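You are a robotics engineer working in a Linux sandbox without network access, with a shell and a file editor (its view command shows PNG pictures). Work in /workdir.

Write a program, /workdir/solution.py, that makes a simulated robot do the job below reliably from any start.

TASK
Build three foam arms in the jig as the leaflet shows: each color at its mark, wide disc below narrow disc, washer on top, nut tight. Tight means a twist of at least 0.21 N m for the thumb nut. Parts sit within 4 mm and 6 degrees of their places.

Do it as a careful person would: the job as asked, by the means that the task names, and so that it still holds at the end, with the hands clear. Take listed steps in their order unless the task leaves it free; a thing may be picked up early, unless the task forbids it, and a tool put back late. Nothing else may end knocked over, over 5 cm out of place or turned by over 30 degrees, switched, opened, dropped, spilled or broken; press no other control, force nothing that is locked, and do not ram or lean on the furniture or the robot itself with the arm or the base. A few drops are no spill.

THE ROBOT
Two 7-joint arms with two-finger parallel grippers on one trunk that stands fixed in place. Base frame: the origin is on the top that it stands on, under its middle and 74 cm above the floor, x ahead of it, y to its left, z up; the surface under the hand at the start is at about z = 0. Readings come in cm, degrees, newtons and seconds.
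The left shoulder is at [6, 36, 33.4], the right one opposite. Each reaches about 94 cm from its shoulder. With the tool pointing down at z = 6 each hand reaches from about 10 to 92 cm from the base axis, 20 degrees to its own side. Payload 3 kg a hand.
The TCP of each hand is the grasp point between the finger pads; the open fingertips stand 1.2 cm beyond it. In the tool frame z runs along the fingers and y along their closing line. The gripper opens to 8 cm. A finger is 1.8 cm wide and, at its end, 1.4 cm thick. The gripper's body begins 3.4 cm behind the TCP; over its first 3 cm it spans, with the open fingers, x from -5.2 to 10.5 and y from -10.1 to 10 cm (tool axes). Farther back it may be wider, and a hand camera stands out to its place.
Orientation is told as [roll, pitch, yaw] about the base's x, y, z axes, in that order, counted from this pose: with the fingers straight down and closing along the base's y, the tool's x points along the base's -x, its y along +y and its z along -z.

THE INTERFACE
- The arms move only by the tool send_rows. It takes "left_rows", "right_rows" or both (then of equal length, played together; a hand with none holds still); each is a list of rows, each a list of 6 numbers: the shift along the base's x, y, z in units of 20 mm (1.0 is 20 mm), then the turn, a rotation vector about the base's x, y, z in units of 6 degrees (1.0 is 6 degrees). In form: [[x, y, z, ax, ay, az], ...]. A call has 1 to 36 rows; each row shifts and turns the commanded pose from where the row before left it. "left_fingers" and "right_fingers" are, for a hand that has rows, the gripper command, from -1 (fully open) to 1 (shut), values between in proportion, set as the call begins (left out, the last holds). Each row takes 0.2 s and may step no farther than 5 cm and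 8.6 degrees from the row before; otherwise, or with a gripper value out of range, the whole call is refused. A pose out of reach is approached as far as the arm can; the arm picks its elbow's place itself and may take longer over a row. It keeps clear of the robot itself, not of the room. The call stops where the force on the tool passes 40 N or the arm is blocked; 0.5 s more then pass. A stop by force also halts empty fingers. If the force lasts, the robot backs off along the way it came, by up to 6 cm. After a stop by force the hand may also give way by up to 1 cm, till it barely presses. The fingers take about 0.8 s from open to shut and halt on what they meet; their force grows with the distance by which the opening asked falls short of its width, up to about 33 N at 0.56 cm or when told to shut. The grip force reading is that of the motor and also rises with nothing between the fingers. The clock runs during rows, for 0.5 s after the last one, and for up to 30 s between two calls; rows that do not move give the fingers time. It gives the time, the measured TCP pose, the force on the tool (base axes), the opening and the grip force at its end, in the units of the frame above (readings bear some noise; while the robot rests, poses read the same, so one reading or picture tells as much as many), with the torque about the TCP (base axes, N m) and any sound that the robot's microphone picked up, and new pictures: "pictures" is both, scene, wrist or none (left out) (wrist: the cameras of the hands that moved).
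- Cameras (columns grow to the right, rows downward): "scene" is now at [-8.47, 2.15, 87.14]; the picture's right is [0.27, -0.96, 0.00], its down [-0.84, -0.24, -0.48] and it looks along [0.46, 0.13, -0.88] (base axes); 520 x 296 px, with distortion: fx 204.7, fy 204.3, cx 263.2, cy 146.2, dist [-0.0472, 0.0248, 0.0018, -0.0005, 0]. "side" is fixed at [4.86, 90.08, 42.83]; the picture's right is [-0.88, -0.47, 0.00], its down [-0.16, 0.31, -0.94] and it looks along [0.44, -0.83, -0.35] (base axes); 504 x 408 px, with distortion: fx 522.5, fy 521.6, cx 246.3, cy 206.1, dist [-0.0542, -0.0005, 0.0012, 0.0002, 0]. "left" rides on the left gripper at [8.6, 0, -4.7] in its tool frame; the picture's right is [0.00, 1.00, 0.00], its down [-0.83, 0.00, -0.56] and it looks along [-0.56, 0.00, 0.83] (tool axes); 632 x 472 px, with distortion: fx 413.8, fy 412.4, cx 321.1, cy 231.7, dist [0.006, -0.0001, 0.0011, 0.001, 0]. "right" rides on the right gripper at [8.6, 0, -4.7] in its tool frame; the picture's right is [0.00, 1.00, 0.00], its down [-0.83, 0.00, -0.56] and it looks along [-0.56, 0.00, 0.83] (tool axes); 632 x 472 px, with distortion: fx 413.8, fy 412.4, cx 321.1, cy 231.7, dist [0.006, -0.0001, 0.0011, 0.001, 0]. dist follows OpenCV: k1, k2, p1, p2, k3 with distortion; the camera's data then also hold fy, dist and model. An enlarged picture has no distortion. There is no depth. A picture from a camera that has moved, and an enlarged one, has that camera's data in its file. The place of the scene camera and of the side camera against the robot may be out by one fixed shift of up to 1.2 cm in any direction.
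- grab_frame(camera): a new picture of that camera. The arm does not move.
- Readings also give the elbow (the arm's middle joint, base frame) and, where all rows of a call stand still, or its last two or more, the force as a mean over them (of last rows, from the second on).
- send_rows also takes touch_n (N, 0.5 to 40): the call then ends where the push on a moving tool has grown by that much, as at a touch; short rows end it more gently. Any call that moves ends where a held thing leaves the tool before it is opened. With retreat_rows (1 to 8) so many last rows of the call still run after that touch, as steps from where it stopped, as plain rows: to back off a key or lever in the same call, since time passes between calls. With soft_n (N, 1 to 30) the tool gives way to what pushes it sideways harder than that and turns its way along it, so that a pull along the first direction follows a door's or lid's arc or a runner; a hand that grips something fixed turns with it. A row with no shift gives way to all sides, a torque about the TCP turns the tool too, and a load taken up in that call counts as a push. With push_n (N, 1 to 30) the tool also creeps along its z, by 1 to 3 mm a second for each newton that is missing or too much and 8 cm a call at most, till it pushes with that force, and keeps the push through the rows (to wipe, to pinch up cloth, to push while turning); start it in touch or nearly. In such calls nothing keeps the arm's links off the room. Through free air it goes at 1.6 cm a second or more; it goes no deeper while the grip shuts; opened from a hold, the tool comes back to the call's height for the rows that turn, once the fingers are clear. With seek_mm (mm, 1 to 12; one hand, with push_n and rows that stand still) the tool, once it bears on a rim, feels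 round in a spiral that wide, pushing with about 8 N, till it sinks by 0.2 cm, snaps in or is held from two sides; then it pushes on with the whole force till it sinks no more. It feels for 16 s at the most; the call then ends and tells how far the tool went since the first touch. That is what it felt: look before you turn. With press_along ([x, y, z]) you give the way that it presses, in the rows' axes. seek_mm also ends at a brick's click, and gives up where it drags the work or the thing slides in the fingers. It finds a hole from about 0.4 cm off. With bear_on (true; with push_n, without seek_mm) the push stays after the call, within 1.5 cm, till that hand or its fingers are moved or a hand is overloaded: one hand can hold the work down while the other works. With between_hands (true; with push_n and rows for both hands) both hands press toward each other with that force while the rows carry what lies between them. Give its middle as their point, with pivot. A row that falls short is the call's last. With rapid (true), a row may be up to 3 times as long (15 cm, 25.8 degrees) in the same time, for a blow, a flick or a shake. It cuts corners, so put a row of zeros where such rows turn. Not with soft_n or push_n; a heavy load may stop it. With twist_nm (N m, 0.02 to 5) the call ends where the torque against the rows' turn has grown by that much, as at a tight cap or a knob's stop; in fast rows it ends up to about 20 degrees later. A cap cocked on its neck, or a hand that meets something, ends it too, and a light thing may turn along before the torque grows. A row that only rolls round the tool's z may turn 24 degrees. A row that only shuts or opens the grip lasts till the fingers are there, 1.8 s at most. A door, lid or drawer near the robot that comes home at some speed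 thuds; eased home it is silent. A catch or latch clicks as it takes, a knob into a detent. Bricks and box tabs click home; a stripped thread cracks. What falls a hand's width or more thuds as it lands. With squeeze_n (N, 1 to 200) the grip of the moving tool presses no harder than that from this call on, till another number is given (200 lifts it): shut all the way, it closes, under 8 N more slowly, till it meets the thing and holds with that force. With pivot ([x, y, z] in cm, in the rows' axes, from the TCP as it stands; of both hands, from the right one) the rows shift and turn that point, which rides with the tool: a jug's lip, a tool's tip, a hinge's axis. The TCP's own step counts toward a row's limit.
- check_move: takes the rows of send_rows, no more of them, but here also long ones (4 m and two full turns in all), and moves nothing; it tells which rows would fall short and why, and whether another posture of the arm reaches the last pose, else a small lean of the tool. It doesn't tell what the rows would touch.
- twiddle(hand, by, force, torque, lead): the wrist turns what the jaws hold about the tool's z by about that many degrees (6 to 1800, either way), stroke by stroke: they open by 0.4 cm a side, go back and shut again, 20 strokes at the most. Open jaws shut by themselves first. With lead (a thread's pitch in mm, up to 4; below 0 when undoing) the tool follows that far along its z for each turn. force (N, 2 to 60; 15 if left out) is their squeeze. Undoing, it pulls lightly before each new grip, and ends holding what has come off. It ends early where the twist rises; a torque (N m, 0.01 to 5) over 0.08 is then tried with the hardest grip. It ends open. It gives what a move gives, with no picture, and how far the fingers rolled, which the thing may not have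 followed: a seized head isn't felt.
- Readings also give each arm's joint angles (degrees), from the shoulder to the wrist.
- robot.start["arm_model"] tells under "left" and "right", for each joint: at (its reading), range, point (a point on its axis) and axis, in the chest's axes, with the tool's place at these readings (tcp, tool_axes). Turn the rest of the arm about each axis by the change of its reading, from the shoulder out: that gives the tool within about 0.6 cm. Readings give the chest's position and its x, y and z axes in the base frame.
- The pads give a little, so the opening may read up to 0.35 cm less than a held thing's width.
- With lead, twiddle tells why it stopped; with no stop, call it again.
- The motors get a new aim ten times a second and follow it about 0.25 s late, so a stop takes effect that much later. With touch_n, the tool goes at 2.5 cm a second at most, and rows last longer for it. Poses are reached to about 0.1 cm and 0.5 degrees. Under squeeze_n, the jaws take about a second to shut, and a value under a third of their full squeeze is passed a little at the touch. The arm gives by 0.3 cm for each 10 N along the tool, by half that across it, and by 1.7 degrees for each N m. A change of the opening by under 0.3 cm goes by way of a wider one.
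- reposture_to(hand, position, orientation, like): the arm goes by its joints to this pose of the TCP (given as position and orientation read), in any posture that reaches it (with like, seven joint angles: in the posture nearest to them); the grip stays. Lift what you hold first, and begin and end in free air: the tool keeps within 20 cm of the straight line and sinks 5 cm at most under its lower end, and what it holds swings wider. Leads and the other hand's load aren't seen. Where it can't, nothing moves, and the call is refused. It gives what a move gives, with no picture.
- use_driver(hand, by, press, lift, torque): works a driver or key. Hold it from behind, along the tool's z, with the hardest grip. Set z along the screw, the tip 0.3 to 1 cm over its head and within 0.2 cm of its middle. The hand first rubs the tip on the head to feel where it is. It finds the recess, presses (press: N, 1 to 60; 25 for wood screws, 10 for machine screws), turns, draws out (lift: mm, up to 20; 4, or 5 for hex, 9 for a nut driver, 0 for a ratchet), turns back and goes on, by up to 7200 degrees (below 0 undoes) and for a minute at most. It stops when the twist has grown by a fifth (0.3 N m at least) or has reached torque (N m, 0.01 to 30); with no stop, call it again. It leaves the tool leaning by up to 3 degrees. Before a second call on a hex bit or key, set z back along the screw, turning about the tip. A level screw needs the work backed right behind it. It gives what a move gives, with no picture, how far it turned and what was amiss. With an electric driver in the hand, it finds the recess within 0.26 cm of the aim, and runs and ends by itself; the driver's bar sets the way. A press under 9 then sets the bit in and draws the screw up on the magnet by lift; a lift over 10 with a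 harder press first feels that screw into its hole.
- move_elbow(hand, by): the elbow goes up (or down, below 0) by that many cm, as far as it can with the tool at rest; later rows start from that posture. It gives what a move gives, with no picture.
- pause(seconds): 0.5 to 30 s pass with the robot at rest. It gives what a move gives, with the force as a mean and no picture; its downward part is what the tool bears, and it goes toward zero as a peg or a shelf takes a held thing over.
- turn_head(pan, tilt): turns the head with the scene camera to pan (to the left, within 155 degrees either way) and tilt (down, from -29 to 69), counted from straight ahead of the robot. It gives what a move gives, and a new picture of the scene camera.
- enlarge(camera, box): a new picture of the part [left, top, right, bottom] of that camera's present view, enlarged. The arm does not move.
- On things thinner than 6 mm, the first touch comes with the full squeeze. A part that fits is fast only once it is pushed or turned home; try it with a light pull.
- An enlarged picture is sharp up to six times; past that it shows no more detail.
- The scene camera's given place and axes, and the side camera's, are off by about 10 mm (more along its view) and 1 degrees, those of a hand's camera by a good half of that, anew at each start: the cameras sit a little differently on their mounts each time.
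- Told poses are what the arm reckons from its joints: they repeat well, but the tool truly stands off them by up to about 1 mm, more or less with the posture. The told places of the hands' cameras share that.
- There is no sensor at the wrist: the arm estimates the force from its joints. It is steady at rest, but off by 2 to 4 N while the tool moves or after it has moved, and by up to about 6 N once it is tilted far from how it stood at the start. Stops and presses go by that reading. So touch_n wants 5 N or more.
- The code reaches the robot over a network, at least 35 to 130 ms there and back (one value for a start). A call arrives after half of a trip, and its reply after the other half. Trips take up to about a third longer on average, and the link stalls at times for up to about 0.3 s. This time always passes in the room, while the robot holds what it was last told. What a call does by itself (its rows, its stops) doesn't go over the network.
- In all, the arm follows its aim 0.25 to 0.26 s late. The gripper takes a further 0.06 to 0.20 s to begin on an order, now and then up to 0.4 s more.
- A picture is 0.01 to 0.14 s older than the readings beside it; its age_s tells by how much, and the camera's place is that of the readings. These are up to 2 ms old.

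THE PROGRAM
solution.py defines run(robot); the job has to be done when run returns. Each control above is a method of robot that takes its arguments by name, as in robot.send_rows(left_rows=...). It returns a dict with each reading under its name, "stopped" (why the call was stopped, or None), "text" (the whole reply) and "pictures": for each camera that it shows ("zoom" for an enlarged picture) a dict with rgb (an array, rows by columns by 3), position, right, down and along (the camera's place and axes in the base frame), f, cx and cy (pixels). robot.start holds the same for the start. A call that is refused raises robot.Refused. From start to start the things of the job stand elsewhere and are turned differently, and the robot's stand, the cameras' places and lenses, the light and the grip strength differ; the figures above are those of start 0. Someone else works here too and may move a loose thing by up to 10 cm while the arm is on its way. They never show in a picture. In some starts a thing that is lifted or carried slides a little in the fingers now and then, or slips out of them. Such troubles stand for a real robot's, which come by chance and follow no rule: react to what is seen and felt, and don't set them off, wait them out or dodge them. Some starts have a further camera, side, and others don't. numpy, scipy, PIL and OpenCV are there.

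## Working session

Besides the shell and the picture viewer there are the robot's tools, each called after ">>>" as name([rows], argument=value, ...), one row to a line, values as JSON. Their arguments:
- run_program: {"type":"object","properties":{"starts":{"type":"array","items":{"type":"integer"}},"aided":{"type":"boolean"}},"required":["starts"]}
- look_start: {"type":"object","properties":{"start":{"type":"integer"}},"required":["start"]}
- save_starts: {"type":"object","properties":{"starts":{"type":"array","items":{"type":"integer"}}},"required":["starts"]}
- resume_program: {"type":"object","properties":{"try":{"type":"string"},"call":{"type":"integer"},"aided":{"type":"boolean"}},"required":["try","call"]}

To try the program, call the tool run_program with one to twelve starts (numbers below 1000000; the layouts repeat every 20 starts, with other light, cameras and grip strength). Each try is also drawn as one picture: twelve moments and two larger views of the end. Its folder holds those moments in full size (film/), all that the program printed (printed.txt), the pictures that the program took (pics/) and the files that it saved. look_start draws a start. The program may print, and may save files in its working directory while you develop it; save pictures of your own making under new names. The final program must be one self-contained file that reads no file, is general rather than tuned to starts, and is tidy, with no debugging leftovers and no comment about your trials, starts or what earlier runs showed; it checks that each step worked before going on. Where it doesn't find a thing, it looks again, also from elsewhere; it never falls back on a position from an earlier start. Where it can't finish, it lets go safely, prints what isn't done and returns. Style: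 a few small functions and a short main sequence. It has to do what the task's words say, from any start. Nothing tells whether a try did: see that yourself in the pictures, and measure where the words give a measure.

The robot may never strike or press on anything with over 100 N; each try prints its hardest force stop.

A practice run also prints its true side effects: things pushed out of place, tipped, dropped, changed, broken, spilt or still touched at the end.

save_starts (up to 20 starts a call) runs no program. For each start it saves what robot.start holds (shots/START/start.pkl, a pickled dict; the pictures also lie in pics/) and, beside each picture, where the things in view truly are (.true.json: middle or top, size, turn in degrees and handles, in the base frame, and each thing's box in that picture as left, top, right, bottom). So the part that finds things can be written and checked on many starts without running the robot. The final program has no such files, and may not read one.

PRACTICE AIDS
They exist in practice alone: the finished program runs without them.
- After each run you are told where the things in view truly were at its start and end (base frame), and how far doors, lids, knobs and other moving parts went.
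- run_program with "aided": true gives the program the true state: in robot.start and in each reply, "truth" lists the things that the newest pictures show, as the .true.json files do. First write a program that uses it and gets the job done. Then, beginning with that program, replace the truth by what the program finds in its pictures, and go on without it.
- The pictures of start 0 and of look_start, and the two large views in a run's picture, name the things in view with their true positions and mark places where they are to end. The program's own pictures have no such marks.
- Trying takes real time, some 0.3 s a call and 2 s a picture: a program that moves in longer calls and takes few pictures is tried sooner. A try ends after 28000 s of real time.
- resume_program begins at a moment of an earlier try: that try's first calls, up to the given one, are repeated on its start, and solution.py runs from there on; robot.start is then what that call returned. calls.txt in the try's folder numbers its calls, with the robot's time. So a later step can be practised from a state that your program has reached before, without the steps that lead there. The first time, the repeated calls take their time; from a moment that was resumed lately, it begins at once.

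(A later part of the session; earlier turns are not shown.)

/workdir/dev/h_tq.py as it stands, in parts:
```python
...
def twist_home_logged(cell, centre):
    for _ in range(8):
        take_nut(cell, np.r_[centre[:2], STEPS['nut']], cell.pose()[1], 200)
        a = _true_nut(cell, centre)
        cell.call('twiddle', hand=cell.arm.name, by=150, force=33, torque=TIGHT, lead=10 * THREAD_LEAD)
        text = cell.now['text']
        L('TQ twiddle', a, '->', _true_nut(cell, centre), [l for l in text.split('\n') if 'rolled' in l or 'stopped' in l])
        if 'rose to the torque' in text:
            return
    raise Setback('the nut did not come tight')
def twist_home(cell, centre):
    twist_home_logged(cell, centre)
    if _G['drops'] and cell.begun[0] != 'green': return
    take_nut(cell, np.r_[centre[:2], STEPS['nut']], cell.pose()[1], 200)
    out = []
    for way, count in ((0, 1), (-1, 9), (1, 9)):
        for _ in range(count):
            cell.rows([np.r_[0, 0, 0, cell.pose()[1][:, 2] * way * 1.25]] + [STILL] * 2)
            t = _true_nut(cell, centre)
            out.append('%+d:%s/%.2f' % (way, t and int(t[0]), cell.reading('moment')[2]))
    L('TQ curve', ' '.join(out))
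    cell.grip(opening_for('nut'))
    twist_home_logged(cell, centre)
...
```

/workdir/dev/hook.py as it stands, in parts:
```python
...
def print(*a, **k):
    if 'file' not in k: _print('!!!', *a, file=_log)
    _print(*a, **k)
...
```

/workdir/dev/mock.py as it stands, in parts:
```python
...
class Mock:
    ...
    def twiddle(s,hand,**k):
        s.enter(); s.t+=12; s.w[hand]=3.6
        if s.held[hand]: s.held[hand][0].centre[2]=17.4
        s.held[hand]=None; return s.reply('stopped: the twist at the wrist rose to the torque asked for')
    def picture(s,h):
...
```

>>> run_program(starts=[60,61,62,63,64,65,66,67,68,69,70,71], aided=true)

```text
start 60: the program ran to its end; ended at 854 s after 660 calls; force stops 0; side effects: none; picture: runs/021_start60/film.png
truly, at the start (base frame, cm): arm spindle middle [24.0, 35.0, 3.6], turned 89.0 degrees; wide green foam disc middle [27.2, -22.8, 2.5], turned 94.0 degrees; narrow green foam disc middle [44.0, -12.2, 2.5], turned 88.0 degrees; thick washer middle [55.0, 42.7, 0.4], turned -134.0 degrees; arm spindle middle [30.5, 35.0, 3.6], turned 89.0 degrees; wide blue foam disc middle [35.0, -9.5, 2.5], turned -90.0 degrees; narrow blue foam disc middle [49.1, -26.7, 1.9], turned -4.0 degrees; thick washer middle [46.9, 30.7, 1.6], turned 31.0 degrees; arm spindle middle [37.0, 35.0, 3.6], turned 89.0 degrees; wide pink foam disc middle [34.0, -23.4, 2.5], turned 92.0 degrees; narrow pink foam disc middle [28.7, -8.6, 2.5], turned -164.0 degrees; thick washer middle [49.0, 25.7, 1.6], turned 178.0 degrees; thumb nut middle [26.2, 22.2, 1.9], turned -73.0 degrees; thumb nut middle [27.3, 4.2, 1.9], turned -32.0 degrees; thumb nut middle [22.4, -0.3, 1.9], turned -176.0 degrees; foam arm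 leaflet middle [63.0, 10.0, 13.3], turned -90.0 degrees
truly, at the end (base frame, cm): arm spindle middle [36.0, 1.0, 10.0], turned 89.0 degrees; wide green foam disc middle [36.1, 19.0, 12.1], turned 89.0 degrees; narrow green foam disc middle [36.1, 19.0, 14.6], turned 114.0 degrees; thick washer middle [36.0, 10.0, 16.3], turned 178.0 degrees; arm spindle middle [36.0, 10.0, 10.0], turned 89.0 degrees; wide blue foam disc middle [35.9, 10.0, 12.1], turned -92.0 degrees; narrow blue foam disc middle [35.9, 10.0, 14.6], turned 88.0 degrees; thick washer middle [36.0, 19.0, 16.3], turned 72.0 degrees; arm spindle middle [36.0, 19.0, 10.0], turned 88.0 degrees; wide pink foam disc middle [36.0, 1.0, 12.2], turned 122.0 degrees; narrow pink foam disc middle [36.0, 0.9, 14.7], turned -164.0 degrees; thick washer middle [36.0, 1.0, 16.3], turned 150.0 degrees; thumb nut middle [36.0, 19.0, 17.4], turned 121.0 degrees; thumb nut middle [32.3, 12.6, 2.7], turned 91.0 degrees; thumb nut middle [36.0, 10.0, 17.4], turned -85.0 degrees
At 410 s: induced drop.
At 478 s: induced drop.
At 806 s: there is no room to grasp a nut.
At 811 s: there is no room to grasp a nut.
At 820 s: there is no room to grasp a nut.
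At 827 s: there is no room to grasp a nut.
At 835 s: there is no room to grasp a nut.
At 845 s: there is no room to grasp a nut.

start 61: the program ran to its end; ended at 683 s after 601 calls; force stops 0; side effects: none; picture: runs/021_start61/film.png
truly, at the start (base frame, cm): arm spindle middle [24.0, 30.0, 3.6], turned 89.0 degrees; wide green foam disc middle [23.1, -26.0, 2.5], turned -35.0 degrees; narrow green foam disc middle [45.0, -14.5, 2.5], turned -90.0 degrees; thick washer middle [49.2, 34.1, 1.6], turned -16.0 degrees; arm spindle middle [30.5, 30.0, 3.6], turned 89.0 degrees; wide blue foam disc middle [36.2, -13.4, 2.5], turned 73.0 degrees; narrow blue foam disc middle [40.5, -32.9, 1.3], turned -31.0 degrees; thick washer middle [45.5, 28.4, 1.6], turned -90.0 degrees; arm spindle middle [37.0, 30.0, 3.6], turned 89.0 degrees; wide pink foam disc middle [35.0, -24.0, 2.5], turned -90.0 degrees; narrow pink foam disc middle [25.9, -17.8, 2.5], turned 8.0 degrees; thick washer middle [46.9, 13.8, 1.6], turned 155.0 degrees; thumb nut middle [21.9, 10.7, 1.9], turned -166.0 degrees; thumb nut middle [24.0, 5.0, 1.9], turned -90.0 degrees; thumb nut middle [23.7, -9.1, 1.9], turned -106.0 degrees; foam arm leaflet middle [63.2, 5.7, 13.3], turned -89.0 degrees
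truly, at the end (base frame, cm): arm spindle middle [36.0, 5.0, 10.0], turned 91.0 degrees; wide green foam disc middle [36.0, 14.1, 12.1], turned -84.0 degrees; narrow green foam disc middle [36.0, 14.1, 14.6], turned -58.0 degrees; thick washer middle [36.0, 14.1, 16.3], turned -34.0 degrees; arm spindle middle [36.0, 14.0, 10.0], turned 88.0 degrees; wide blue foam disc middle [36.0, 5.0, 12.2], turned 88.0 degrees; narrow blue foam disc middle [36.0, 5.0, 14.7], turned -86.0 degrees; thick washer middle [36.0, 5.0, 16.3], turned -120.0 degrees; arm spindle middle [28.6, 18.9, 2.8], turned 116.0 degrees; wide pink foam disc middle [35.0, -24.0, 2.5], turned -90.0 degrees; narrow pink foam disc middle [25.9, -17.8, 2.5], turned 8.0 degrees; thick washer middle [46.9, 13.8, 1.6], turned 155.0 degrees; thumb nut middle [21.9, 10.7, 1.9], turned -166.0 degrees; thumb nut middle [23.7, -4.8, 1.9], turned -87.0 degrees; thumb nut middle [36.0, 14.0, 17.4], turned -81.0 degrees; arm jig middle [35.0, 5.0, 2.8], turned -90.0 degrees
At 137 s: induced drop.
At 208 s: there is no room to grasp a spindle.
At 214 s: there is no room to grasp a spindle.
At 226 s: there is no room to grasp a spindle.
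At 239 s: there is no room to grasp a spindle.
At 250 s: there is no room to grasp a spindle.
At 260 s: there is no room to grasp a spindle.
At 341 s: induced drop.
At 419 s: induced drop.
Traceback (most recent call last):
  File "solution.py", line 1749, in run
    try: _run(_R(robot))
         ~~~~^^^^^^^^^^^
  File "solution.py", line 1659, in run
    insist(cell, put_on, colour, step)
    ~~~~~~^^^^^^^^^^^^^^^^^^^^^^^^^^^^
  File "solution.py", line 1809, in insist
    try: _insist(cell, action, *arguments, tries=6)
         ~~~~~~~^^^^^^^^^^^^^^^^^^^^^^^^^^^^^^^^^^^
  File "solution.py", line 1632, in insist
    return action(cell, *arguments)
  File "solution.py", line 1734, in put_on
    return _put_on(cell, colour, step)
  File "solution.py", line 1617, in put_on
    pick(cell, colour, step)
    ~~~~^^^^^^^^^^^^^^^^^^^^
  File "solution.py", line 1786, in pick
    _pick(cell, colour, step)
    ~~~~~^^^^^^^^^^^^^^^^^^^^
  File "solution.py", line 1275, in pick
    part = close_in(cell, part, route)
  File "solution.py", line 1251, in close_in
    before, part = part, refit(view, part)
                         ~~~~~^^^^^^^^^^^^
  File "solution.py", line 1709, in g
    L(name, show(o, *a), 'cpu %.1f' % (_tm.process_time() - t)); return o
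            ~~~~^^^^^^^
  File "solution.py", line 1714, in <lambda>
    _wrap('refit', lambda o, v, p: '%s %s moved %s' % (_rec('refit', v, o, p), P(o), o.centre - p.centre))
                                                                                     ^^^^^^^^
AttributeError: 'NoneType' object has no attribute 'centre'

start 62: the program ran to its end; ended at 1113 s after 1106 calls; force stops 0; side effects: arms pipe1 on the floor; picture: runs/021_start62/film.png
truly, at the start (base frame, cm): arm spindle middle [19.0, 25.0, 3.6], turned 89.0 degrees; wide green foam disc middle [23.0, -38.4, 1.3], turned 67.0 degrees; narrow green foam disc middle [43.4, -16.2, 2.5], turned 151.0 degrees; thick washer middle [41.9, 33.4, 1.6], turned -75.0 degrees; arm spindle middle [25.5, 25.0, 3.6], turned 89.0 degrees; wide blue foam disc middle [32.7, -21.8, 2.5], turned -172.0 degrees; narrow blue foam disc middle [42.5, -26.8, 2.5], turned -132.0 degrees; thick washer middle [38.0, 26.6, 1.6], turned 14.0 degrees; arm spindle middle [32.0, 25.0, 3.6], turned 89.0 degrees; wide pink foam disc middle [28.2, -30.9, 2.5], turned -4.0 degrees; narrow pink foam disc middle [23.0, -19.9, 2.5], turned -14.0 degrees; thick washer middle [42.1, 10.0, 1.6], turned 4.0 degrees; thumb nut middle [19.0, 7.5, 1.9], turned -90.0 degrees; thumb nut middle [16.8, 2.0, 1.9], turned 54.0 degrees; thumb nut middle [19.8, -12.3, 1.9], turned 21.0 degrees; foam arm leaflet middle [58.2, 2.3, 13.3], turned -91.0 degrees
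truly, at the end (base frame, cm): arm spindle middle [31.0, -9.0, 10.0], turned 90.0 degrees; wide green foam disc middle [22.6, -38.8, 1.3], turned 63.0 degrees; narrow green foam disc middle [43.4, -16.2, 2.5], turned 151.0 degrees; thick washer middle [31.0, -9.0, 16.3], turned -90.0 degrees; arm spindle middle [-29.7, 13.5, -72.4], turned 43.0 degrees; wide blue foam disc middle [31.1, 0.0, 12.2], turned -171.0 degrees; narrow blue foam disc middle [31.1, 0.0, 14.7], turned 168.0 degrees; thick washer middle [38.0, 26.6, 1.6], turned 14.0 degrees; arm spindle middle [31.0, 0.0, 10.0], turned -180.0 degrees; wide pink foam disc middle [31.1, -9.0, 12.2], turned -5.0 degrees; narrow pink foam disc middle [31.1, -9.0, 14.7], turned -28.0 degrees; thick washer middle [31.1, 0.0, 16.3], turned 4.0 degrees; thumb nut middle [26.7, -40.2, 1.4], turned 105.0 degrees; thumb nut middle [16.8, 2.0, 1.9], turned 54.0 degrees; thumb nut middle [19.8, -12.3, 1.9], turned 21.0 degrees; foam parts board middle [30.0, 0.0, 2.0], turned -90.0 degrees
At 104 s: induced drop.
At 383 s: a spindle was not found.
Looking elsewhere: no arm can look there.
At 690 s: a spindle was not found.
At 716 s: induced drop.
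At 801 s: the spindle lay badly in the fingers.
At 992 s: induced drop.
Traceback (most recent call last):
  File "solution.py", line 1749, in run
    try: _run(_R(robot))
         ~~~~^^^^^^^^^^^
  File "solution.py", line 1659, in run
    insist(cell, put_on, colour, step)
    ~~~~~~^^^^^^^^^^^^^^^^^^^^^^^^^^^^
  File "solution.py", line 1809, in insist
    try: _insist(cell, action, *arguments, tries=6)
         ~~~~~~~^^^^^^^^^^^^^^^^^^^^^^^^^^^^^^^^^^^
  File "solution.py", line 1632, in insist
    return action(cell, *arguments)
  File "solution.py", line 1734, in put_on
    return _put_on(cell, colour, step)
  File "solution.py", line 1617, in put_on
    pick(cell, colour, step)
    ~~~~^^^^^^^^^^^^^^^^^^^^
  File "solution.py", line 1786, in pick
    _pick(cell, colour, step)
    ~~~~~^^^^^^^^^^^^^^^^^^^^
  File "solution.py", line 1275, in pick
    part = close_in(cell, part, route)
  File "solution.py", line 1251, in close_in
    before, part = part, refit(view, part)
                         ~~~~~^^^^^^^^^^^^
  File "solution.py", line 1709, in g
    L(name, show(o, *a), 'cpu %.1f' % (_tm.process_time() - t)); return o
            ~~~~^^^^^^^
  File "solution.py", line 1714, in <lambda>
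    _wrap('refit', lambda o, v, p: '%s %s moved %s' % (_rec('refit', v, o, p), P(o), o.centre - p.centre))
                                                                                     ^^^^^^^^
AttributeError: 'NoneType' object has no attribute 'centre'

start 63: the program ran to its end; ended at 222 s after 206 calls; force stops 0; side effects: none; picture: runs/021_start63/film.png
truly, at the start (base frame, cm): arm spindle middle [24.0, 25.0, 3.6], turned 89.0 degrees; wide green foam disc middle [23.9, -32.0, 2.5], turned -112.0 degrees; narrow green foam disc middle [47.5, -22.2, 2.5], turned -136.0 degrees; thick washer middle [48.7, 24.7, 1.6], turned -127.0 degrees; arm spindle middle [30.5, 25.0, 3.6], turned 89.0 degrees; wide blue foam disc middle [31.9, -17.5, 2.5], turned -90.0 degrees; narrow blue foam disc middle [46.3, -37.0, 1.8], turned 152.0 degrees; thick washer middle [42.2, 23.0, 1.6], turned 123.0 degrees; arm spindle middle [37.0, 25.0, 3.6], turned 89.0 degrees; wide pink foam disc middle [34.8, -36.9, 1.9], turned -88.0 degrees; narrow pink foam disc middle [23.1, -19.8, 2.5], turned -76.0 degrees; thick washer middle [49.5, 14.9, 1.6], turned 17.0 degrees; thumb nut middle [23.5, 10.6, 1.9], turned 71.0 degrees; thumb nut middle [26.4, 5.3, 1.9], turned 97.0 degrees; thumb nut middle [27.3, -7.1, 1.9], turned 134.0 degrees; foam arm leaflet middle [63.7, -2.0, 13.3], turned -90.0 degrees
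truly, at the end (base frame, cm): arm spindle middle [36.0, 0.0, 10.0], turned 90.0 degrees; wide green foam disc middle [23.9, -32.0, 2.5], turned -112.0 degrees; narrow green foam disc middle [47.5, -22.2, 2.5], turned -136.0 degrees; thick washer middle [48.7, 24.7, 1.6], turned -127.0 degrees; arm spindle middle [32.0, 14.7, 3.2], turned 90.0 degrees; wide blue foam disc middle [31.9, -17.5, 2.5], turned -90.0 degrees; narrow blue foam disc middle [46.3, -37.0, 1.8], turned 152.0 degrees; thick washer middle [42.2, 23.0, 1.6], turned 122.0 degrees; arm spindle middle [36.0, 9.0, 10.0], turned 90.0 degrees; wide pink foam disc middle [34.8, -36.9, 1.9], turned -88.0 degrees; narrow pink foam disc middle [23.1, -19.8, 2.5], turned -76.0 degrees; thick washer middle [49.5, 14.9, 1.6], turned 17.0 degrees; thumb nut middle [23.5, 10.6, 1.9], turned 71.0 degrees; thumb nut middle [26.4, 5.3, 1.9], turned 97.0 degrees; thumb nut middle [27.3, -7.1, 1.9], turned 134.0 degrees; foam parts board middle [35.0, 0.0, 2.0], turned -90.0 degrees
At 129 s: induced drop.
At 196 s: induced drop.
Traceback (most recent call last):
  File "solution.py", line 1749, in run
    try: _run(_R(robot))
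         ~~~~^^^^^^^^^^^
  File "solution.py", line 1659, in run
    insist(cell, put_on, colour, step)
    ~~~~~~^^^^^^^^^^^^^^^^^^^^^^^^^^^^
  File "solution.py", line 1809, in insist
    try: _insist(cell, action, *arguments, tries=6)
         ~~~~~~~^^^^^^^^^^^^^^^^^^^^^^^^^^^^^^^^^^^
  File "solution.py", line 1632, in insist
    return action(cell, *arguments)
  File "solution.py", line 1734, in put_on
    return _put_on(cell, colour, step)
  File "solution.py", line 1617, in put_on
    pick(cell, colour, step)
    ~~~~^^^^^^^^^^^^^^^^^^^^
  File "solution.py", line 1786, in pick
    _pick(cell, colour, step)
    ~~~~~^^^^^^^^^^^^^^^^^^^^
  File "solution.py", line 1275, in pick
    part = close_in(cell, part, route)
  File "solution.py", line 1251, in close_in
    before, part = part, refit(view, part)
                         ~~~~~^^^^^^^^^^^^
  File "solution.py", line 1709, in g
    L(name, show(o, *a), 'cpu %.1f' % (_tm.process_time() - t)); return o
            ~~~~^^^^^^^
  File "solution.py", line 1714, in <lambda>
    _wrap('refit', lambda o, v, p: '%s %s moved %s' % (_rec('refit', v, o, p), P(o), o.centre - p.centre))
                                                                                     ^^^^^^^^
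AttributeError: 'NoneType' object has no attribute 'centre'

start 64: the program ran to its end; ended at 1010 s after 923 calls; force stops 0; side effects: none; picture: runs/021_start64/film.png
truly, at the start (base frame, cm): arm spindle middle [19.0, 25.0, 3.6], turned 89.0 degrees; wide green foam disc middle [23.3, -38.0, 1.3], turned -113.0 degrees; narrow green foam disc middle [39.4, -11.3, 2.5], turned -45.0 degrees; thick washer middle [44.8, 31.4, 1.6], turned 155.0 degrees; arm spindle middle [25.5, 25.0, 3.6], turned 89.0 degrees; wide blue foam disc middle [31.5, -17.8, 2.5], turned -99.0 degrees; narrow blue foam disc middle [43.2, -27.2, 2.5], turned -63.0 degrees; thick washer middle [43.3, 22.7, 1.6], turned 150.0 degrees; arm spindle middle [32.0, 25.0, 3.6], turned 89.0 degrees; wide pink foam disc middle [34.9, -29.0, 2.5], turned -110.0 degrees; narrow pink foam disc middle [23.0, -19.7, 2.5], turned 146.0 degrees; thick washer middle [44.6, 15.2, 1.6], turned -69.0 degrees; thumb nut middle [19.0, 7.5, 1.9], turned -90.0 degrees; thumb nut middle [19.0, 0.0, 1.9], turned -90.0 degrees; thumb nut middle [17.9, -5.1, 1.9], turned -100.0 degrees; foam arm leaflet middle [58.0, 0.0, 13.3], turned -90.0 degrees
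truly, at the end (base frame, cm): arm spindle middle [19.5, 23.3, 3.2], turned 170.0 degrees; wide green foam disc middle [31.0, 9.0, 12.1], turned -4.0 degrees; narrow green foam disc middle [31.0, 9.0, 14.6], turned -4.0 degrees; thick washer middle [36.7, 19.2, 1.6], turned 136.0 degrees; arm spindle middle [31.0, 9.0, 10.0], turned 88.0 degrees; wide blue foam disc middle [31.0, 0.0, 12.1], turned -117.0 degrees; narrow blue foam disc middle [31.0, 0.0, 14.6], turned 9.0 degrees; thick washer middle [31.0, 9.0, 16.3], turned 116.0 degrees; arm spindle middle [31.0, 0.0, 10.0], turned 88.0 degrees; wide pink foam disc middle [34.9, -29.0, 2.5], turned -110.0 degrees; narrow pink foam disc middle [23.0, -19.7, 2.5], turned 146.0 degrees; thick washer middle [31.0, 0.0, 16.3], turned -75.0 degrees; thumb nut middle [31.0, 0.0, 17.4], turned -59.0 degrees; thumb nut middle [19.0, 0.0, 1.9], turned -90.0 degrees; thumb nut middle [31.0, 9.0, 17.4], turned -17.0 degrees
At 126 s: induced drop.
At 175 s: there is no room to grasp a spindle.
At 251 s: there is no room to grasp a spindle.
At 305 s: there is no room to grasp a spindle.
At 347 s: there is no room to grasp a spindle.
At 358 s: there is no room to grasp a spindle.
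At 369 s: there is no room to grasp a spindle.
At 400 s: induced drop.
At 592 s: induced drop.
At 646 s: induced drop.

start 65: the program ran to its end; ended at 959 s after 780 calls; force stops 0; side effects: none; picture: runs/021_start65/film.png
truly, at the start (base frame, cm): arm spindle middle [24.0, 30.0, 3.6], turned 89.0 degrees; wide green foam disc middle [30.1, -23.9, 2.5], turned 177.0 degrees; narrow green foam disc middle [49.4, -17.6, 2.5], turned -97.0 degrees; thick washer middle [51.5, 35.9, 1.6], turned -66.0 degrees; arm spindle middle [30.5, 30.0, 3.6], turned 89.0 degrees; wide blue foam disc middle [37.0, -14.3, 2.5], turned -176.0 degrees; narrow blue foam disc middle [49.3, -31.9, 1.9], turned -82.0 degrees; thick washer middle [43.4, 32.2, 1.6], turned 2.0 degrees; arm spindle middle [37.0, 30.0, 3.6], turned 89.0 degrees; wide pink foam disc middle [35.8, -32.7, 1.3], turned -35.0 degrees; narrow pink foam disc middle [29.6, -16.2, 2.5], turned -169.0 degrees; thick washer middle [48.4, 23.5, 1.6], turned -29.0 degrees; thumb nut middle [26.8, 12.1, 1.9], turned 120.0 degrees; thumb nut middle [22.1, 5.5, 1.9], turned -90.0 degrees; thumb nut middle [26.5, 1.1, 1.9], turned 108.0 degrees; foam arm leaflet middle [63.4, 4.9, 13.3], turned -89.0 degrees
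truly, at the end (base frame, cm): arm spindle middle [36.0, -4.0, 10.0], turned 91.0 degrees; wide green foam disc middle [36.0, 14.1, 12.1], turned 161.0 degrees; narrow green foam disc middle [36.1, 14.1, 14.6], turned -94.0 degrees; thick washer middle [36.0, -3.9, 16.3], turned -74.0 degrees; arm spindle middle [36.0, 14.0, 10.0], turned 89.0 degrees; wide blue foam disc middle [36.0, 5.1, 12.1], turned -179.0 degrees; narrow blue foam disc middle [36.0, 5.0, 14.6], turned 6.0 degrees; thick washer middle [36.1, 14.1, 16.3], turned -16.0 degrees; arm spindle middle [36.0, 5.0, 10.0], turned 87.0 degrees; wide pink foam disc middle [36.0, -3.9, 12.2], turned -67.0 degrees; narrow pink foam disc middle [36.0, -4.0, 14.7], turned -154.0 degrees; thick washer middle [36.0, 5.0, 16.3], turned -31.0 degrees; thumb nut middle [21.7, 7.6, 1.9], turned -150.0 degrees; thumb nut middle [36.0, 5.0, 17.4], turned 38.0 degrees; thumb nut middle [36.0, 14.0, 17.4], turned 139.0 degrees; foam parts board middle [35.0, 5.0, 2.0], turned -90.0 degrees
At 34 s: the jig was not made out clearly.
At 271 s: induced drop.
At 339 s: induced drop.
At 403 s: induced drop.
At 496 s: induced drop.
At 575 s: induced drop.
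At 802 s: induced drop.
Traceback (most recent call last):
  File "solution.py", line 1749, in run
    try: _run(_R(robot))
         ~~~~^^^^^^^^^^^
  File "solution.py", line 1659, in run
    insist(cell, put_on, colour, step)
    ~~~~~~^^^^^^^^^^^^^^^^^^^^^^^^^^^^
  File "solution.py", line 1809, in insist
    try: _insist(cell, action, *arguments, tries=6)
         ~~~~~~~^^^^^^^^^^^^^^^^^^^^^^^^^^^^^^^^^^^
  File "solution.py", line 1632, in insist
    return action(cell, *arguments)
  File "solution.py", line 1734, in put_on
    return _put_on(cell, colour, step)
  File "solution.py", line 1617, in put_on
    pick(cell, colour, step)
    ~~~~^^^^^^^^^^^^^^^^^^^^
  File "solution.py", line 1786, in pick
    _pick(cell, colour, step)
    ~~~~~^^^^^^^^^^^^^^^^^^^^
  File "solution.py", line 1275, in pick
    part = close_in(cell, part, route)
  File "solution.py", line 1251, in close_in
    before, part = part, refit(view, part)
                         ~~~~~^^^^^^^^^^^^
  File "solution.py", line 1709, in g
    L(name, show(o, *a), 'cpu %.1f' % (_tm.process_time() - t)); return o
            ~~~~^^^^^^^
  File "solution.py", line 1714, in <lambda>
    _wrap('refit', lambda o, v, p: '%s %s moved %s' % (_rec('refit', v, o, p), P(o), o.centre - p.centre))
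                                                                                     ^^^^^^^^
AttributeError: 'NoneType' object has no attribute 'centre'

start 66: the program ran to its end; ended at 1198 s after 1249 calls; force stops 0; side effects: arms pipe0 was dropped, not set down; arms pipe2 was dropped, not set down; picture: runs/021_start66/film.png
truly, at the start (base frame, cm): arm spindle middle [24.0, 30.0, 3.6], turned 89.0 degrees; wide green foam disc middle [24.2, -24.7, 2.5], turned -123.0 degrees; narrow green foam disc middle [44.0, -15.0, 2.5], turned -173.0 degrees; thick washer middle [45.2, 37.8, 1.6], turned 170.0 degrees; arm spindle middle [30.5, 30.0, 3.6], turned 89.0 degrees; wide blue foam disc middle [36.0, -15.6, 2.5], turned 77.0 degrees; narrow blue foam disc middle [48.8, -28.6, 2.5], turned -49.0 degrees; thick washer middle [49.2, 21.9, 1.6], turned 2.0 degrees; arm spindle middle [37.0, 30.0, 3.6], turned 89.0 degrees; wide pink foam disc middle [33.0, -30.8, 2.2], turned -4.0 degrees; narrow pink foam disc middle [21.5, -9.3, 2.5], turned 47.0 degrees; thick washer middle [49.2, 16.9, 1.6], turned 178.0 degrees; thumb nut middle [21.5, 9.9, 1.9], turned -122.0 degrees; thumb nut middle [26.7, 7.1, 1.9], turned -36.0 degrees; thumb nut middle [26.8, -0.8, 1.9], turned 34.0 degrees; foam arm leaflet middle [63.4, 9.5, 13.3], turned -89.0 degrees
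truly, at the end (base frame, cm): arm spindle middle [14.8, 19.4, 1.6], turned 17.0 degrees; wide green foam disc middle [36.0, 14.0, 12.1], turned -126.0 degrees; narrow green foam disc middle [36.0, 14.0, 14.6], turned 155.0 degrees; thick washer middle [36.0, 13.9, 16.3], turned 93.0 degrees; arm spindle middle [36.0, 14.0, 10.0], turned 90.0 degrees; wide blue foam disc middle [36.0, -15.6, 2.5], turned 77.0 degrees; narrow blue foam disc middle [48.8, -28.6, 2.5], turned -49.0 degrees; thick washer middle [49.2, 21.9, 1.6], turned 2.0 degrees; arm spindle middle [25.9, 22.6, 2.8], turned -100.0 degrees; wide pink foam disc middle [33.0, -30.8, 2.2], turned -4.0 degrees; narrow pink foam disc middle [21.5, -9.3, 2.5], turned 47.0 degrees; thick washer middle [49.2, 16.9, 1.6], turned 178.0 degrees; thumb nut middle [21.5, 9.9, 1.9], turned -123.0 degrees; thumb nut middle [36.0, 14.0, 17.4], turned 174.0 degrees; thumb nut middle [41.9, 14.5, 1.9], turned 12.0 degrees
At 104 s: induced drop.
At 202 s: induced drop.
At 487 s: a spindle was not found.
At 770 s: a spindle was not found.
At 789 s: induced drop.
At 802 s: there is no room to grasp a spindle.
At 822 s: there is no room to grasp a spindle.
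At 839 s: there is no room to grasp a spindle.
At 858 s: there is no room to grasp a spindle.
At 878 s: there is no room to grasp a spindle.
At 992 s: induced drop.

start 67: the program ran to its end; ended at 952 s after 697 calls; force stops 0; side effects: none; picture: runs/021_start67/film.png
truly, at the start (base frame, cm): arm spindle middle [24.0, 30.0, 3.6], turned 89.0 degrees; wide green foam disc middle [21.3, -21.9, 2.5], turned 47.0 degrees; narrow green foam disc middle [44.0, -15.8, 2.5], turned 87.0 degrees; thick washer middle [44.3, 38.8, 1.6], turned 83.0 degrees; arm spindle middle [30.5, 30.0, 3.6], turned 89.0 degrees; wide blue foam disc middle [35.0, -14.5, 2.5], turned -90.0 degrees; narrow blue foam disc middle [43.7, -28.9, 2.5], turned 33.0 degrees; thick washer middle [49.1, 29.0, 1.6], turned 3.0 degrees; arm spindle middle [37.0, 30.0, 3.6], turned 89.0 degrees; wide pink foam disc middle [33.7, -27.2, 2.5], turned -76.0 degrees; narrow pink foam disc middle [21.7, -8.1, 2.5], turned 20.0 degrees; thick washer middle [42.9, 24.2, 1.6], turned -172.0 degrees; thumb nut middle [27.8, 8.7, 1.9], turned -176.0 degrees; thumb nut middle [23.0, 7.1, 1.9], turned 14.0 degrees; thumb nut middle [25.2, 0.9, 1.9], turned -92.0 degrees; foam arm leaflet middle [63.6, 3.9, 13.3], turned -91.0 degrees
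truly, at the end (base frame, cm): arm spindle middle [36.0, -4.0, 10.0], turned 90.0 degrees; wide green foam disc middle [35.9, 14.0, 12.1], turned 58.0 degrees; narrow green foam disc middle [36.0, 14.0, 14.6], turned 99.0 degrees; thick washer middle [35.9, 5.0, 16.3], turned 22.0 degrees; arm spindle middle [36.0, 5.0, 10.0], turned 89.0 degrees; wide blue foam disc middle [36.0, 5.0, 12.1], turned -92.0 degrees; narrow blue foam disc middle [36.0, 5.0, 14.6], turned 46.0 degrees; thick washer middle [36.0, 14.0, 16.3], turned -45.0 degrees; arm spindle middle [36.0, 14.0, 10.0], turned 87.0 degrees; wide pink foam disc middle [36.0, -4.0, 12.1], turned -33.0 degrees; narrow pink foam disc middle [36.0, -4.0, 14.6], turned 18.0 degrees; thick washer middle [36.0, -4.1, 16.3], turned 126.0 degrees; thumb nut middle [36.0, -4.0, 17.4], turned 0.0 degrees; thumb nut middle [36.0, 5.0, 17.4], turned 176.0 degrees; thumb nut middle [36.0, 14.0, 17.4], turned 115.0 degrees

start 68: the program ran to its end; ended at 785 s after 683 calls; force stops 0; side effects: none; picture: runs/021_start68/film.png
truly, at the start (base frame, cm): arm spindle middle [24.0, 30.0, 3.6], turned 89.0 degrees; wide green foam disc middle [26.8, -22.6, 2.5], turned -178.0 degrees; narrow green foam disc middle [45.0, -14.5, 2.5], turned -90.0 degrees; thick washer middle [55.1, 30.9, 0.4], turned -179.0 degrees; arm spindle middle [30.5, 30.0, 3.6], turned 89.0 degrees; wide blue foam disc middle [38.4, -17.4, 2.5], turned 86.0 degrees; narrow blue foam disc middle [51.6, -25.2, 2.5], turned 101.0 degrees; thick washer middle [49.8, 25.6, 1.6], turned -6.0 degrees; arm spindle middle [37.0, 30.0, 3.6], turned 89.0 degrees; wide pink foam disc middle [32.3, -32.6, 1.3], turned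 141.0 degrees; narrow pink foam disc middle [26.3, -10.1, 2.5], turned -134.0 degrees; thick washer middle [43.9, 22.8, 1.6], turned 102.0 degrees; thumb nut middle [26.9, 10.3, 1.9], turned -13.0 degrees; thumb nut middle [22.1, 3.9, 1.9], turned 126.0 degrees; thumb nut middle [24.0, -2.5, 1.9], turned -90.0 degrees; foam arm leaflet middle [63.0, 5.0, 13.3], turned -90.0 degrees
truly, at the end (base frame, cm): arm spindle middle [36.0, 5.0, 10.0], turned 90.0 degrees; wide green foam disc middle [36.0, 14.1, 12.1], turned -107.0 degrees; narrow green foam disc middle [36.0, 14.0, 14.6], turned -33.0 degrees; thick washer middle [36.0, -3.9, 16.3], turned 104.0 degrees; arm spindle middle [36.0, 14.0, 10.0], turned 90.0 degrees; wide blue foam disc middle [36.0, 5.0, 12.2], turned 131.0 degrees; narrow blue foam disc middle [36.1, 5.1, 14.7], turned 176.0 degrees; thick washer middle [36.0, 14.1, 16.3], turned -9.0 degrees; arm spindle middle [36.0, -4.0, 10.0], turned 89.0 degrees; wide pink foam disc middle [36.0, -4.0, 12.2], turned 156.0 degrees; narrow pink foam disc middle [36.1, -4.0, 14.7], turned -149.0 degrees; thick washer middle [36.0, 5.1, 16.3], turned 102.0 degrees; thumb nut middle [26.3, -0.7, 2.6], turned -134.0 degrees; thumb nut middle [27.4, 3.5, 1.9], turned -160.0 degrees; thumb nut middle [36.0, 14.0, 17.4], turned -69.0 degrees; arm jig middle [35.0, 5.0, 2.8], turned -90.0 degrees
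At 94 s: induced drop.
At 181 s: induced drop.
At 549 s: induced drop.
At 764 s: induced drop.
Traceback (most recent call last):
  File "solution.py", line 1749, in run
    try: _run(_R(robot))
         ~~~~^^^^^^^^^^^
  File "solution.py", line 1659, in run
    insist(cell, put_on, colour, step)
    ~~~~~~^^^^^^^^^^^^^^^^^^^^^^^^^^^^
  File "solution.py", line 1809, in insist
    try: _insist(cell, action, *arguments, tries=6)
         ~~~~~~~^^^^^^^^^^^^^^^^^^^^^^^^^^^^^^^^^^^
  File "solution.py", line 1632, in insist
    return action(cell, *arguments)
  File "solution.py", line 1734, in put_on
    return _put_on(cell, colour, step)
  File "solution.py", line 1617, in put_on
    pick(cell, colour, step)
    ~~~~^^^^^^^^^^^^^^^^^^^^
  File "solution.py", line 1786, in pick
    _pick(cell, colour, step)
    ~~~~~^^^^^^^^^^^^^^^^^^^^
  File "solution.py", line 1275, in pick
    part = close_in(cell, part, route)
  File "solution.py", line 1251, in close_in
    before, part = part, refit(view, part)
                         ~~~~~^^^^^^^^^^^^
  File "solution.py", line 1709, in g
    L(name, show(o, *a), 'cpu %.1f' % (_tm.process_time() - t)); return o
            ~~~~^^^^^^^
  File "solution.py", line 1714, in <lambda>
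    _wrap('refit', lambda o, v, p: '%s %s moved %s' % (_rec('refit', v, o, p), P(o), o.centre - p.centre))
                                                                                     ^^^^^^^^
AttributeError: 'NoneType' object has no attribute 'centre'

start 69: the program ran to its end; ended at 1030 s after 738 calls; force stops 0; side effects: none; picture: runs/021_start69/film.png
truly, at the start (base frame, cm): arm spindle middle [24.0, 30.0, 3.6], turned 89.0 degrees; wide green foam disc middle [27.3, -28.6, 2.5], turned 51.0 degrees; narrow green foam disc middle [44.9, -17.1, 2.5], turned -134.0 degrees; thick washer middle [51.8, 38.5, 1.6], turned 81.0 degrees; arm spindle middle [30.5, 30.0, 3.6], turned 89.0 degrees; wide blue foam disc middle [32.9, -15.9, 2.5], turned 14.0 degrees; narrow blue foam disc middle [50.9, -25.4, 2.5], turned -116.0 degrees; thick washer middle [49.8, 29.4, 1.6], turned -63.0 degrees; arm spindle middle [37.0, 30.0, 3.6], turned 89.0 degrees; wide pink foam disc middle [38.3, -28.1, 2.5], turned -176.0 degrees; narrow pink foam disc middle [23.4, -9.8, 2.5], turned -119.0 degrees; thick washer middle [45.5, 21.8, 1.6], turned -90.0 degrees; thumb nut middle [23.7, 15.9, 1.9], turned -27.0 degrees; thumb nut middle [24.4, 8.1, 1.9], turned -16.0 degrees; thumb nut middle [23.5, 1.2, 1.9], turned 25.0 degrees; foam arm leaflet middle [63.9, 5.8, 13.3], turned -90.0 degrees
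truly, at the end (base frame, cm): arm spindle middle [36.0, -4.0, 10.0], turned 90.0 degrees; wide green foam disc middle [36.0, 14.0, 12.1], turned 96.0 degrees; narrow green foam disc middle [36.0, 13.9, 14.6], turned -62.0 degrees; thick washer middle [36.0, 14.0, 16.3], turned 76.0 degrees; arm spindle middle [36.0, 5.0, 10.0], turned 90.0 degrees; wide blue foam disc middle [36.0, 4.9, 12.1], turned 59.0 degrees; narrow blue foam disc middle [36.0, 4.9, 14.6], turned -147.0 degrees; thick washer middle [36.0, 4.9, 16.3], turned -123.0 degrees; arm spindle middle [36.0, 14.0, 10.0], turned 88.0 degrees; wide pink foam disc middle [36.0, -4.1, 12.1], turned -118.0 degrees; narrow pink foam disc middle [36.0, -4.0, 14.6], turned -107.0 degrees; thick washer middle [36.0, -4.0, 16.3], turned -131.0 degrees; thumb nut middle [36.0, 5.0, 17.4], turned 142.0 degrees; thumb nut middle [36.0, 14.0, 17.4], turned -173.0 degrees; thumb nut middle [36.0, -4.0, 17.4], turned 124.0 degrees
At 214 s: induced drop.
At 440 s: induced drop.
At 501 s: induced drop.
At 872 s: the nut lay badly in the fingers.

start 70: the program ran to its end; ended at 931 s after 754 calls; force stops 0; side effects: none; picture: runs/021_start70/film.png
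truly, at the start (base frame, cm): arm spindle middle [19.0, 25.0, 3.6], turned 89.0 degrees; wide green foam disc middle [22.5, -29.9, 2.5], turned 100.0 degrees; narrow green foam disc middle [40.7, -16.0, 2.5], turned -175.0 degrees; thick washer middle [38.4, 35.4, 1.4], turned 143.0 degrees; arm spindle middle [25.5, 25.0, 3.6], turned 89.0 degrees; wide blue foam disc middle [34.1, -20.0, 2.5], turned 3.0 degrees; narrow blue foam disc middle [46.2, -32.5, 2.5], turned -88.0 degrees; thick washer middle [38.8, 19.5, 1.6], turned 31.0 degrees; arm spindle middle [32.0, 25.0, 3.6], turned 89.0 degrees; wide pink foam disc middle [33.4, -33.8, 2.5], turned -72.0 degrees; narrow pink foam disc middle [20.7, -15.4, 2.5], turned -176.0 degrees; thick washer middle [38.1, 10.4, 1.6], turned -23.0 degrees; thumb nut middle [19.0, 7.5, 1.9], turned -90.0 degrees; thumb nut middle [21.5, 2.4, 1.9], turned -27.0 degrees; thumb nut middle [21.5, -8.4, 1.9], turned 147.0 degrees; foam arm leaflet middle [58.0, 0.0, 13.3], turned -90.0 degrees
truly, at the end (base frame, cm): arm spindle middle [31.0, 0.0, 10.0], turned 90.0 degrees; wide green foam disc middle [30.9, 8.9, 12.1], turned 57.0 degrees; narrow green foam disc middle [31.0, 8.9, 14.6], turned -132.0 degrees; thick washer middle [31.0, 0.0, 16.3], turned -35.0 degrees; arm spindle middle [31.0, 9.0, 10.0], turned 90.0 degrees; wide blue foam disc middle [31.1, 0.0, 12.1], turned 44.0 degrees; narrow blue foam disc middle [31.1, 0.0, 14.6], turned 0.0 degrees; thick washer middle [31.0, 8.9, 16.3], turned 0.0 degrees; arm spindle middle [31.0, -9.0, 10.0], turned 90.0 degrees; wide pink foam disc middle [31.0, -9.0, 12.2], turned -104.0 degrees; narrow pink foam disc middle [31.0, -8.9, 14.7], turned 154.0 degrees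; thick washer middle [36.5, 2.1, 1.6], turned -29.0 degrees; thumb nut middle [31.0, 0.0, 17.4], turned 49.0 degrees; thumb nut middle [31.0, 9.0, 17.4], turned 8.0 degrees; thumb nut middle [25.6, -2.0, 2.7], turned 142.0 degrees
At 209 s: induced drop.
At 473 s: induced drop.
At 486 s: there is no room to grasp a washer.
At 499 s: there is no room to grasp a washer.
At 514 s: there is no room to grasp a washer.
At 531 s: there is no room to grasp a washer.
At 593 s: there is no room to grasp a washer.
At 625 s: induced drop.

start 71: the program ran to its end; ended at 1037 s after 720 calls; force stops 0; side effects: none; picture: runs/021_start71/film.png
truly, at the start (base frame, cm): arm spindle middle [24.0, 30.0, 3.6], turned 89.0 degrees; wide green foam disc middle [25.0, -24.0, 2.5], turned -90.0 degrees; narrow green foam disc middle [44.6, -10.2, 2.5], turned 31.0 degrees; thick washer middle [42.3, 38.9, 1.6], turned 136.0 degrees; arm spindle middle [30.5, 30.0, 3.6], turned 89.0 degrees; wide blue foam disc middle [31.9, -17.9, 2.5], turned -1.0 degrees; narrow blue foam disc middle [49.8, -29.5, 2.5], turned 36.0 degrees; thick washer middle [55.5, 34.6, 0.4], turned 72.0 degrees; arm spindle middle [37.0, 30.0, 3.6], turned 89.0 degrees; wide pink foam disc middle [36.8, -25.6, 2.5], turned 2.0 degrees; narrow pink foam disc middle [22.2, -10.0, 2.5], turned 158.0 degrees; thick washer middle [48.1, 23.2, 1.6], turned 75.0 degrees; thumb nut middle [23.0, 14.4, 1.9], turned 76.0 degrees; thumb nut middle [23.7, 8.2, 1.9], turned 10.0 degrees; thumb nut middle [24.8, -0.7, 1.9], turned 54.0 degrees; foam arm leaflet middle [63.0, 5.0, 13.3], turned -90.0 degrees
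truly, at the end (base frame, cm): arm spindle middle [36.0, -4.0, 10.0], turned 89.0 degrees; wide green foam disc middle [36.0, 14.0, 12.1], turned -81.0 degrees; narrow green foam disc middle [36.0, 14.0, 14.6], turned 25.0 degrees; thick washer middle [36.0, -3.9, 16.3], turned 29.0 degrees; arm spindle middle [36.0, 14.0, 10.0], turned 87.0 degrees; wide blue foam disc middle [36.0, 5.1, 12.1], turned 11.0 degrees; narrow blue foam disc middle [36.1, 5.0, 14.6], turned -57.0 degrees; thick washer middle [36.1, 14.0, 16.3], turned 52.0 degrees; arm spindle middle [36.0, 5.0, 10.0], turned 89.0 degrees; wide pink foam disc middle [36.0, -4.0, 12.1], turned -31.0 degrees; narrow pink foam disc middle [36.0, -4.0, 14.6], turned -175.0 degrees; thick washer middle [36.1, 5.0, 16.3], turned 72.0 degrees; thumb nut middle [36.0, -4.0, 17.4], turned -137.0 degrees; thumb nut middle [36.0, 5.0, 17.4], turned 43.0 degrees; thumb nut middle [36.0, 14.0, 17.4], turned 95.0 degrees
At 634 s: the nut lay badly in the fingers.
```

```bash
cd /workdir && sed -i "s/P(o), o.centre - p.centre))/P(o), o and o.centre - p.centre))/" dev/hook.py; grep -H "TQ twiddle" runs/021_start*/log.txt | sed -E "s/runs.021_start//; s/.log.txt://; s/, \[[0-9., -]*\]\)//g; s/stopped: the twist at the wrist rose to the torque asked for/STOP/; s/fingers rolled: //; s/[(']//g; s/TQ twiddle//; s/  */ /g" | awk '{printf "%s | ", $0; if (NR%3==0) print ""}'; echo; grep -H "TQ curve" runs/021_start*/log.txt | sed -E "s/runs.021_start//; s/.log.txt://; s/TQ curve//; s/[+-]1://g; s/0\././g" | head -16
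```

```text
60 639.8 135.0 -> 127.0 [2.0, STOP] | 60 681.8 129.0 -> 121.0 [2.0, STOP] | 60 803.1 -74.0 -> -85.0 [18.0, STOP] | 
61 628.3 -59.0 -> -73.0 [2.0, STOP] | 61 669.9 -77.0 -> -81.0 [2.0, STOP] | 64 815.5 178.0 -> 28.0 [150.0] | 
64 831.2 29.0 -> -7.0 [22.0, STOP] | 64 872.0 -11.0 -> -17.0 [2.0, STOP] | 641003.6 -42.0 -> -59.0 [32.0, STOP] | 
65 740.0 155.0 -> 140.0 [27.0, STOP] | 65 780.3 139.0 -> 139.0 [8.0, STOP] | 65 950.0 50.0 -> 38.0 [34.0, STOP] | 
661125.5 4.0 -> -146.0 [150.0] | 661150.3 -146.0 -> 178.0 [48.0, STOP] | 661191.1 179.0 -> 174.0 [2.0, STOP] | 
67 528.0 129.0 -> 120.0 [12.0, STOP] | 67 569.8 123.0 -> 115.0 [2.0, STOP] | 67 685.3 11.0 -> -138.0 [150.0] | 
67 703.0 -138.0 -> -178.0 [38.0, STOP] | 67 744.6 -175.0 -> 176.0 [2.0, STOP] | 67 850.5 116.0 -> -33.0 [150.0] | 
67 869.3 -33.0 -> 180.0 [150.0] | 67 888.3 180.0 -> 31.0 [150.0] | 67 904.9 32.0 -> 6.0 [27.0, STOP] | 
67 946.4 8.0 -> 0.0 [2.0, STOP] | 68 704.6 -56.0 -> -68.0 [55.0, STOP] | 68 746.9 -67.0 -> -69.0 [29.0, STOP] | 
69 636.3 27.0 -> -122.0 [150.0] | 69 661.4 -122.0 -> -161.0 [38.0, STOP] | 69 703.0 -165.0 -> -173.0 [2.0, STOP] | 
69 824.0 -33.0 -> 178.0 [150.0] | 69 839.8 178.0 -> 142.0 [22.0, STOP] | 691008.4 -48.0 -> 162.0 [150.0] | 
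691025.0 162.0 -> 124.0 [31.0, STOP] | 70 754.9 15.0 -> 6.0 [22.0, STOP] | 70 801.9 6.0 -> 8.0 [58.0, STOP] | 
70 923.4 57.0 -> 49.0 [12.0, STOP] | 71 529.1 -69.0 -> 141.0 [150.0] | 71 553.1 142.0 -> 103.0 [22.0, STOP] | 
71 597.3 104.0 -> 95.0 [2.0, STOP] | 71 781.4 -133.0 -> 78.0 [150.0] | 71 797.1 79.0 -> 46.0 [21.0, STOP] | 
71 842.6 48.0 -> 43.0 [2.0, STOP] | 71 969.6 57.0 -> -92.0 [150.0] | 71 986.8 -92.0 -> -130.0 [38.0, STOP] | 
711031.2 -128.0 -> -137.0 [2.0, STOP] | 
60 666.5  +0:127/.11 134/-.20 142/-.22 149/.07 157/-.13 164/-.21 172/-.01 179/.07 -173/.01 -166/.04 -173/.21 180/.06 172/.04 165/.08 157/-.02 149/-.02 142/.18 135/.17 128/.17
61 654.8  +0:-73/.18 -67/.05 -66/-.01 -59/-.01 -51/.12 -44/-.12 -36/.02 -29/-.02 -21/.10 -13/.26 -21/.13 -28/.13 -36/.09 -43/.15 -51/.15 -58/.18 -65/.31 -73/.27 -79/.46
64 857.1  +0:-7/-.07 -1/-.18 1/-.35 8/-.13 15/-.12 23/-.07 31/-.01 38/-.08 45/-.19 53/.02 46/.10 38/.08 31/.03 23/-.05 16/.17 9/.18 1/.23 -6/.40 -13/.45
65 765.3  +0:140/.19 145/-.01 150/-.26 158/-.08 165/-.02 173/.01 -180/.13 -172/.12 -165/-.01 -157/.00 -164/.25 -172/.18 -179/.19 173/.00 166/.12 158/.25 151/.27 144/.37 138/.40
661176.0  +0:178/-.04 -178/-.18 -171/-.29 -163/-.23 -155/-.09 -148/.08 -141/-.11 -133/-.09 -125/.00 -118/.15 -125/-.07 -133/.05 -140/.01 -148/.13 -155/.13 -162/.18 -170/.15 -177/.23 177/.32
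67 554.6  +0:120/.09 127/-.28 135/-.03 142/-.07 150/.02 157/.08 165/-.03 172/.16 -180/-.02 -172/.19 -180/.13 173/.10 165/.07 158/.10 150/.11 143/.18 135/.30 128/.26 121/.28
67 729.0  +0:-178/.05 -171/-.02 -164/-.12 -156/-.04 -148/-.07 -141/-.05 -133/.02 -126/.12 -118/.03 -111/.02 -118/.03 -125/.06 -133/.12 -141/.15 -148/.05 -155/.22 -163/.29 -170/.23 -178/.36
67 931.3  +0:6/-.01 13/-.33 21/-.18 28/-.14 36/-.01 43/.05 51/-.09 58/-.01 66/.02 73/-.05 66/.13 58/.04 51/.03 44/.15 36/.04 29/.10 21/.23 14/.24 7/.32
68 73.3  +0:-68/-.03 -63/-.21 -56/-.27 -48/-.07 -41/-.13 -33/-.07 -26/-.09 -18/-.09 -11/.05 -3/.02 -11/.09 -18/.01 -26/.01 -33/.04 -41/.14 -48/.17 -55/.18 -62/.23 -68/.21
69 687.9  +0:-161/.10 -157/-.18 -154/-.21 -147/-.14 -139/-.01 -131/-.07 -124/.04 -116/-.01 -109/.06 -101/.10 -109/.04 -116/.04 -124/.10 -131/.18 -139/.15 -146/.20 -153/.20 -161/.19 -168/.44
70 783.2  +0:6/-.07 11/-.06 17/-.23 24/-.22 32/-.13 39/-.04 47/-.12 54/-.16 62/-.08 69/-.16 62/-.03 55/.11 47/.13 40/.05 32/-.03 25/.12 17/.07 10/.18 4/.35
71 581.9  +0:103/-.15 109/-.42 116/-.18 124/-.17 131/-.20 139/-.01 146/-.11 154/-.18 162/-.22 169/-.11 162/-.11 154/-.10 147/-.15 139/-.07 132/-.08 124/-.02 117/.04 110/.14 103/.12
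71 826.4  +0:46/-.17 53/-.33 60/-.31 68/-.25 76/-.14 83/-.11 91/-.14 98/-.05 106/-.09 113/-.23 106/-.13 98/-.08 91/-.23 83/-.12 76/-.15 69/.03 61/-.01 54/.00 47/.13
711015.4  +0:-130/-.17 -124/-.60 -116/-.29 -109/-.27 -101/-.14 -94/-.26 -86/-.11 -79/-.17 -71/-.23 -63/-.12 -71/-.18 -78/-.17 -86/-.03 -93/-.07 -101/-.01 -108/-.02 -116/.04 -123/.32 -130/-.04
```

```bash
cd /workdir && cat > dev/n35.py <<'EOF'
import glob,re,numpy as np
up=[];dn=[]
for f in sorted(glob.glob('runs/021_start*/log.txt')):
    for l in open(f):
        if 'TQ curve' in l:
            s=[(int(a),int(b),float(c)) for a,b,c in re.findall(r'([+-]\d):(-?\d+)/(-?[\d.]+)',l)]
            a0=s[0][1]; rel=lambda a:-((a-a0+180)%360-180)
            base=np.mean([m for w,a,m in s if rel(a)<-42])
            up+=[(rel(a),m-base) for w,a,m in s if w>0]; dn+=[(rel(a),m-base) for w,a,m in s if w<0]
            u=np.array([(rel(a),m-base) for w,a,m in s if w>0 and rel(a)>-26]); 
            print(f[9:16],'base %.2f'%base,'fit at 0 (slope .009): %.2f'%np.mean(u[:,1]-.009*u[:,0]))
for name,d in (('tighten',np.array(up)),('undo',np.array(dn))):
    print(name,' '.join('%d:%.2f±%.2f'%(c,d[abs(d[:,0]-c)<3.75,1].mean(),d[abs(d[:,0]-c)<3.75,1].std()/np.sqrt((abs(d[:,0]-c)<3.75).sum())) for c in np.arange(-60,8,7.5) if (abs(d[:,0]-c)<3.75).any()))
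EOF
python3 dev/n35.py; ls runs/021_start67 | grep -v "^v\|^state"; cat runs/021_start67/printed.txt | head
```

```text
start60 base 0.06 fit at 0 (slope .009): 0.17
start61 base 0.12 fit at 0 (slope .009): 0.22
start64 base -0.01 fit at 0 (slope .009): 0.38
start65 base 0.11 fit at 0 (slope .009): 0.28
start66 base 0.01 fit at 0 (slope .009): 0.29
start67 base 0.09 fit at 0 (slope .009): 0.28
start67 base 0.06 fit at 0 (slope .009): 0.32
start67 base 0.01 fit at 0 (slope .009): 0.32
start68 base 0.02 fit at 0 (slope .009): 0.27
start69 base 0.05 fit at 0 (slope .009): 0.26
start70 base -0.06 fit at 0 (slope .009): 0.32
start71 base -0.14 fit at 0 (slope .009): 0.30
start71 base -0.14 fit at 0 (slope .009): 0.28
start71 base -0.14 fit at 0 (slope .009): 0.32
tighten -60:0.03±0.02 -52:0.04±0.01 -45:0.02±0.01 -37:0.07±0.01 -30:0.03±0.02 -22:0.10±0.02 -15:0.16±0.01 -7:0.21±0.02 0:0.25±0.03 7:0.40±0.03
undo -60:-0.02±0.02 -52:-0.03±0.02 -45:-0.05±0.02 -37:-0.04±0.02 -30:-0.09±0.02 -22:-0.10±0.02 -15:-0.17±0.02 -7:-0.23±0.03
calls.txt
film
film.png
fits.pkl
log.txt
pics
printed.txt
solution.py
```

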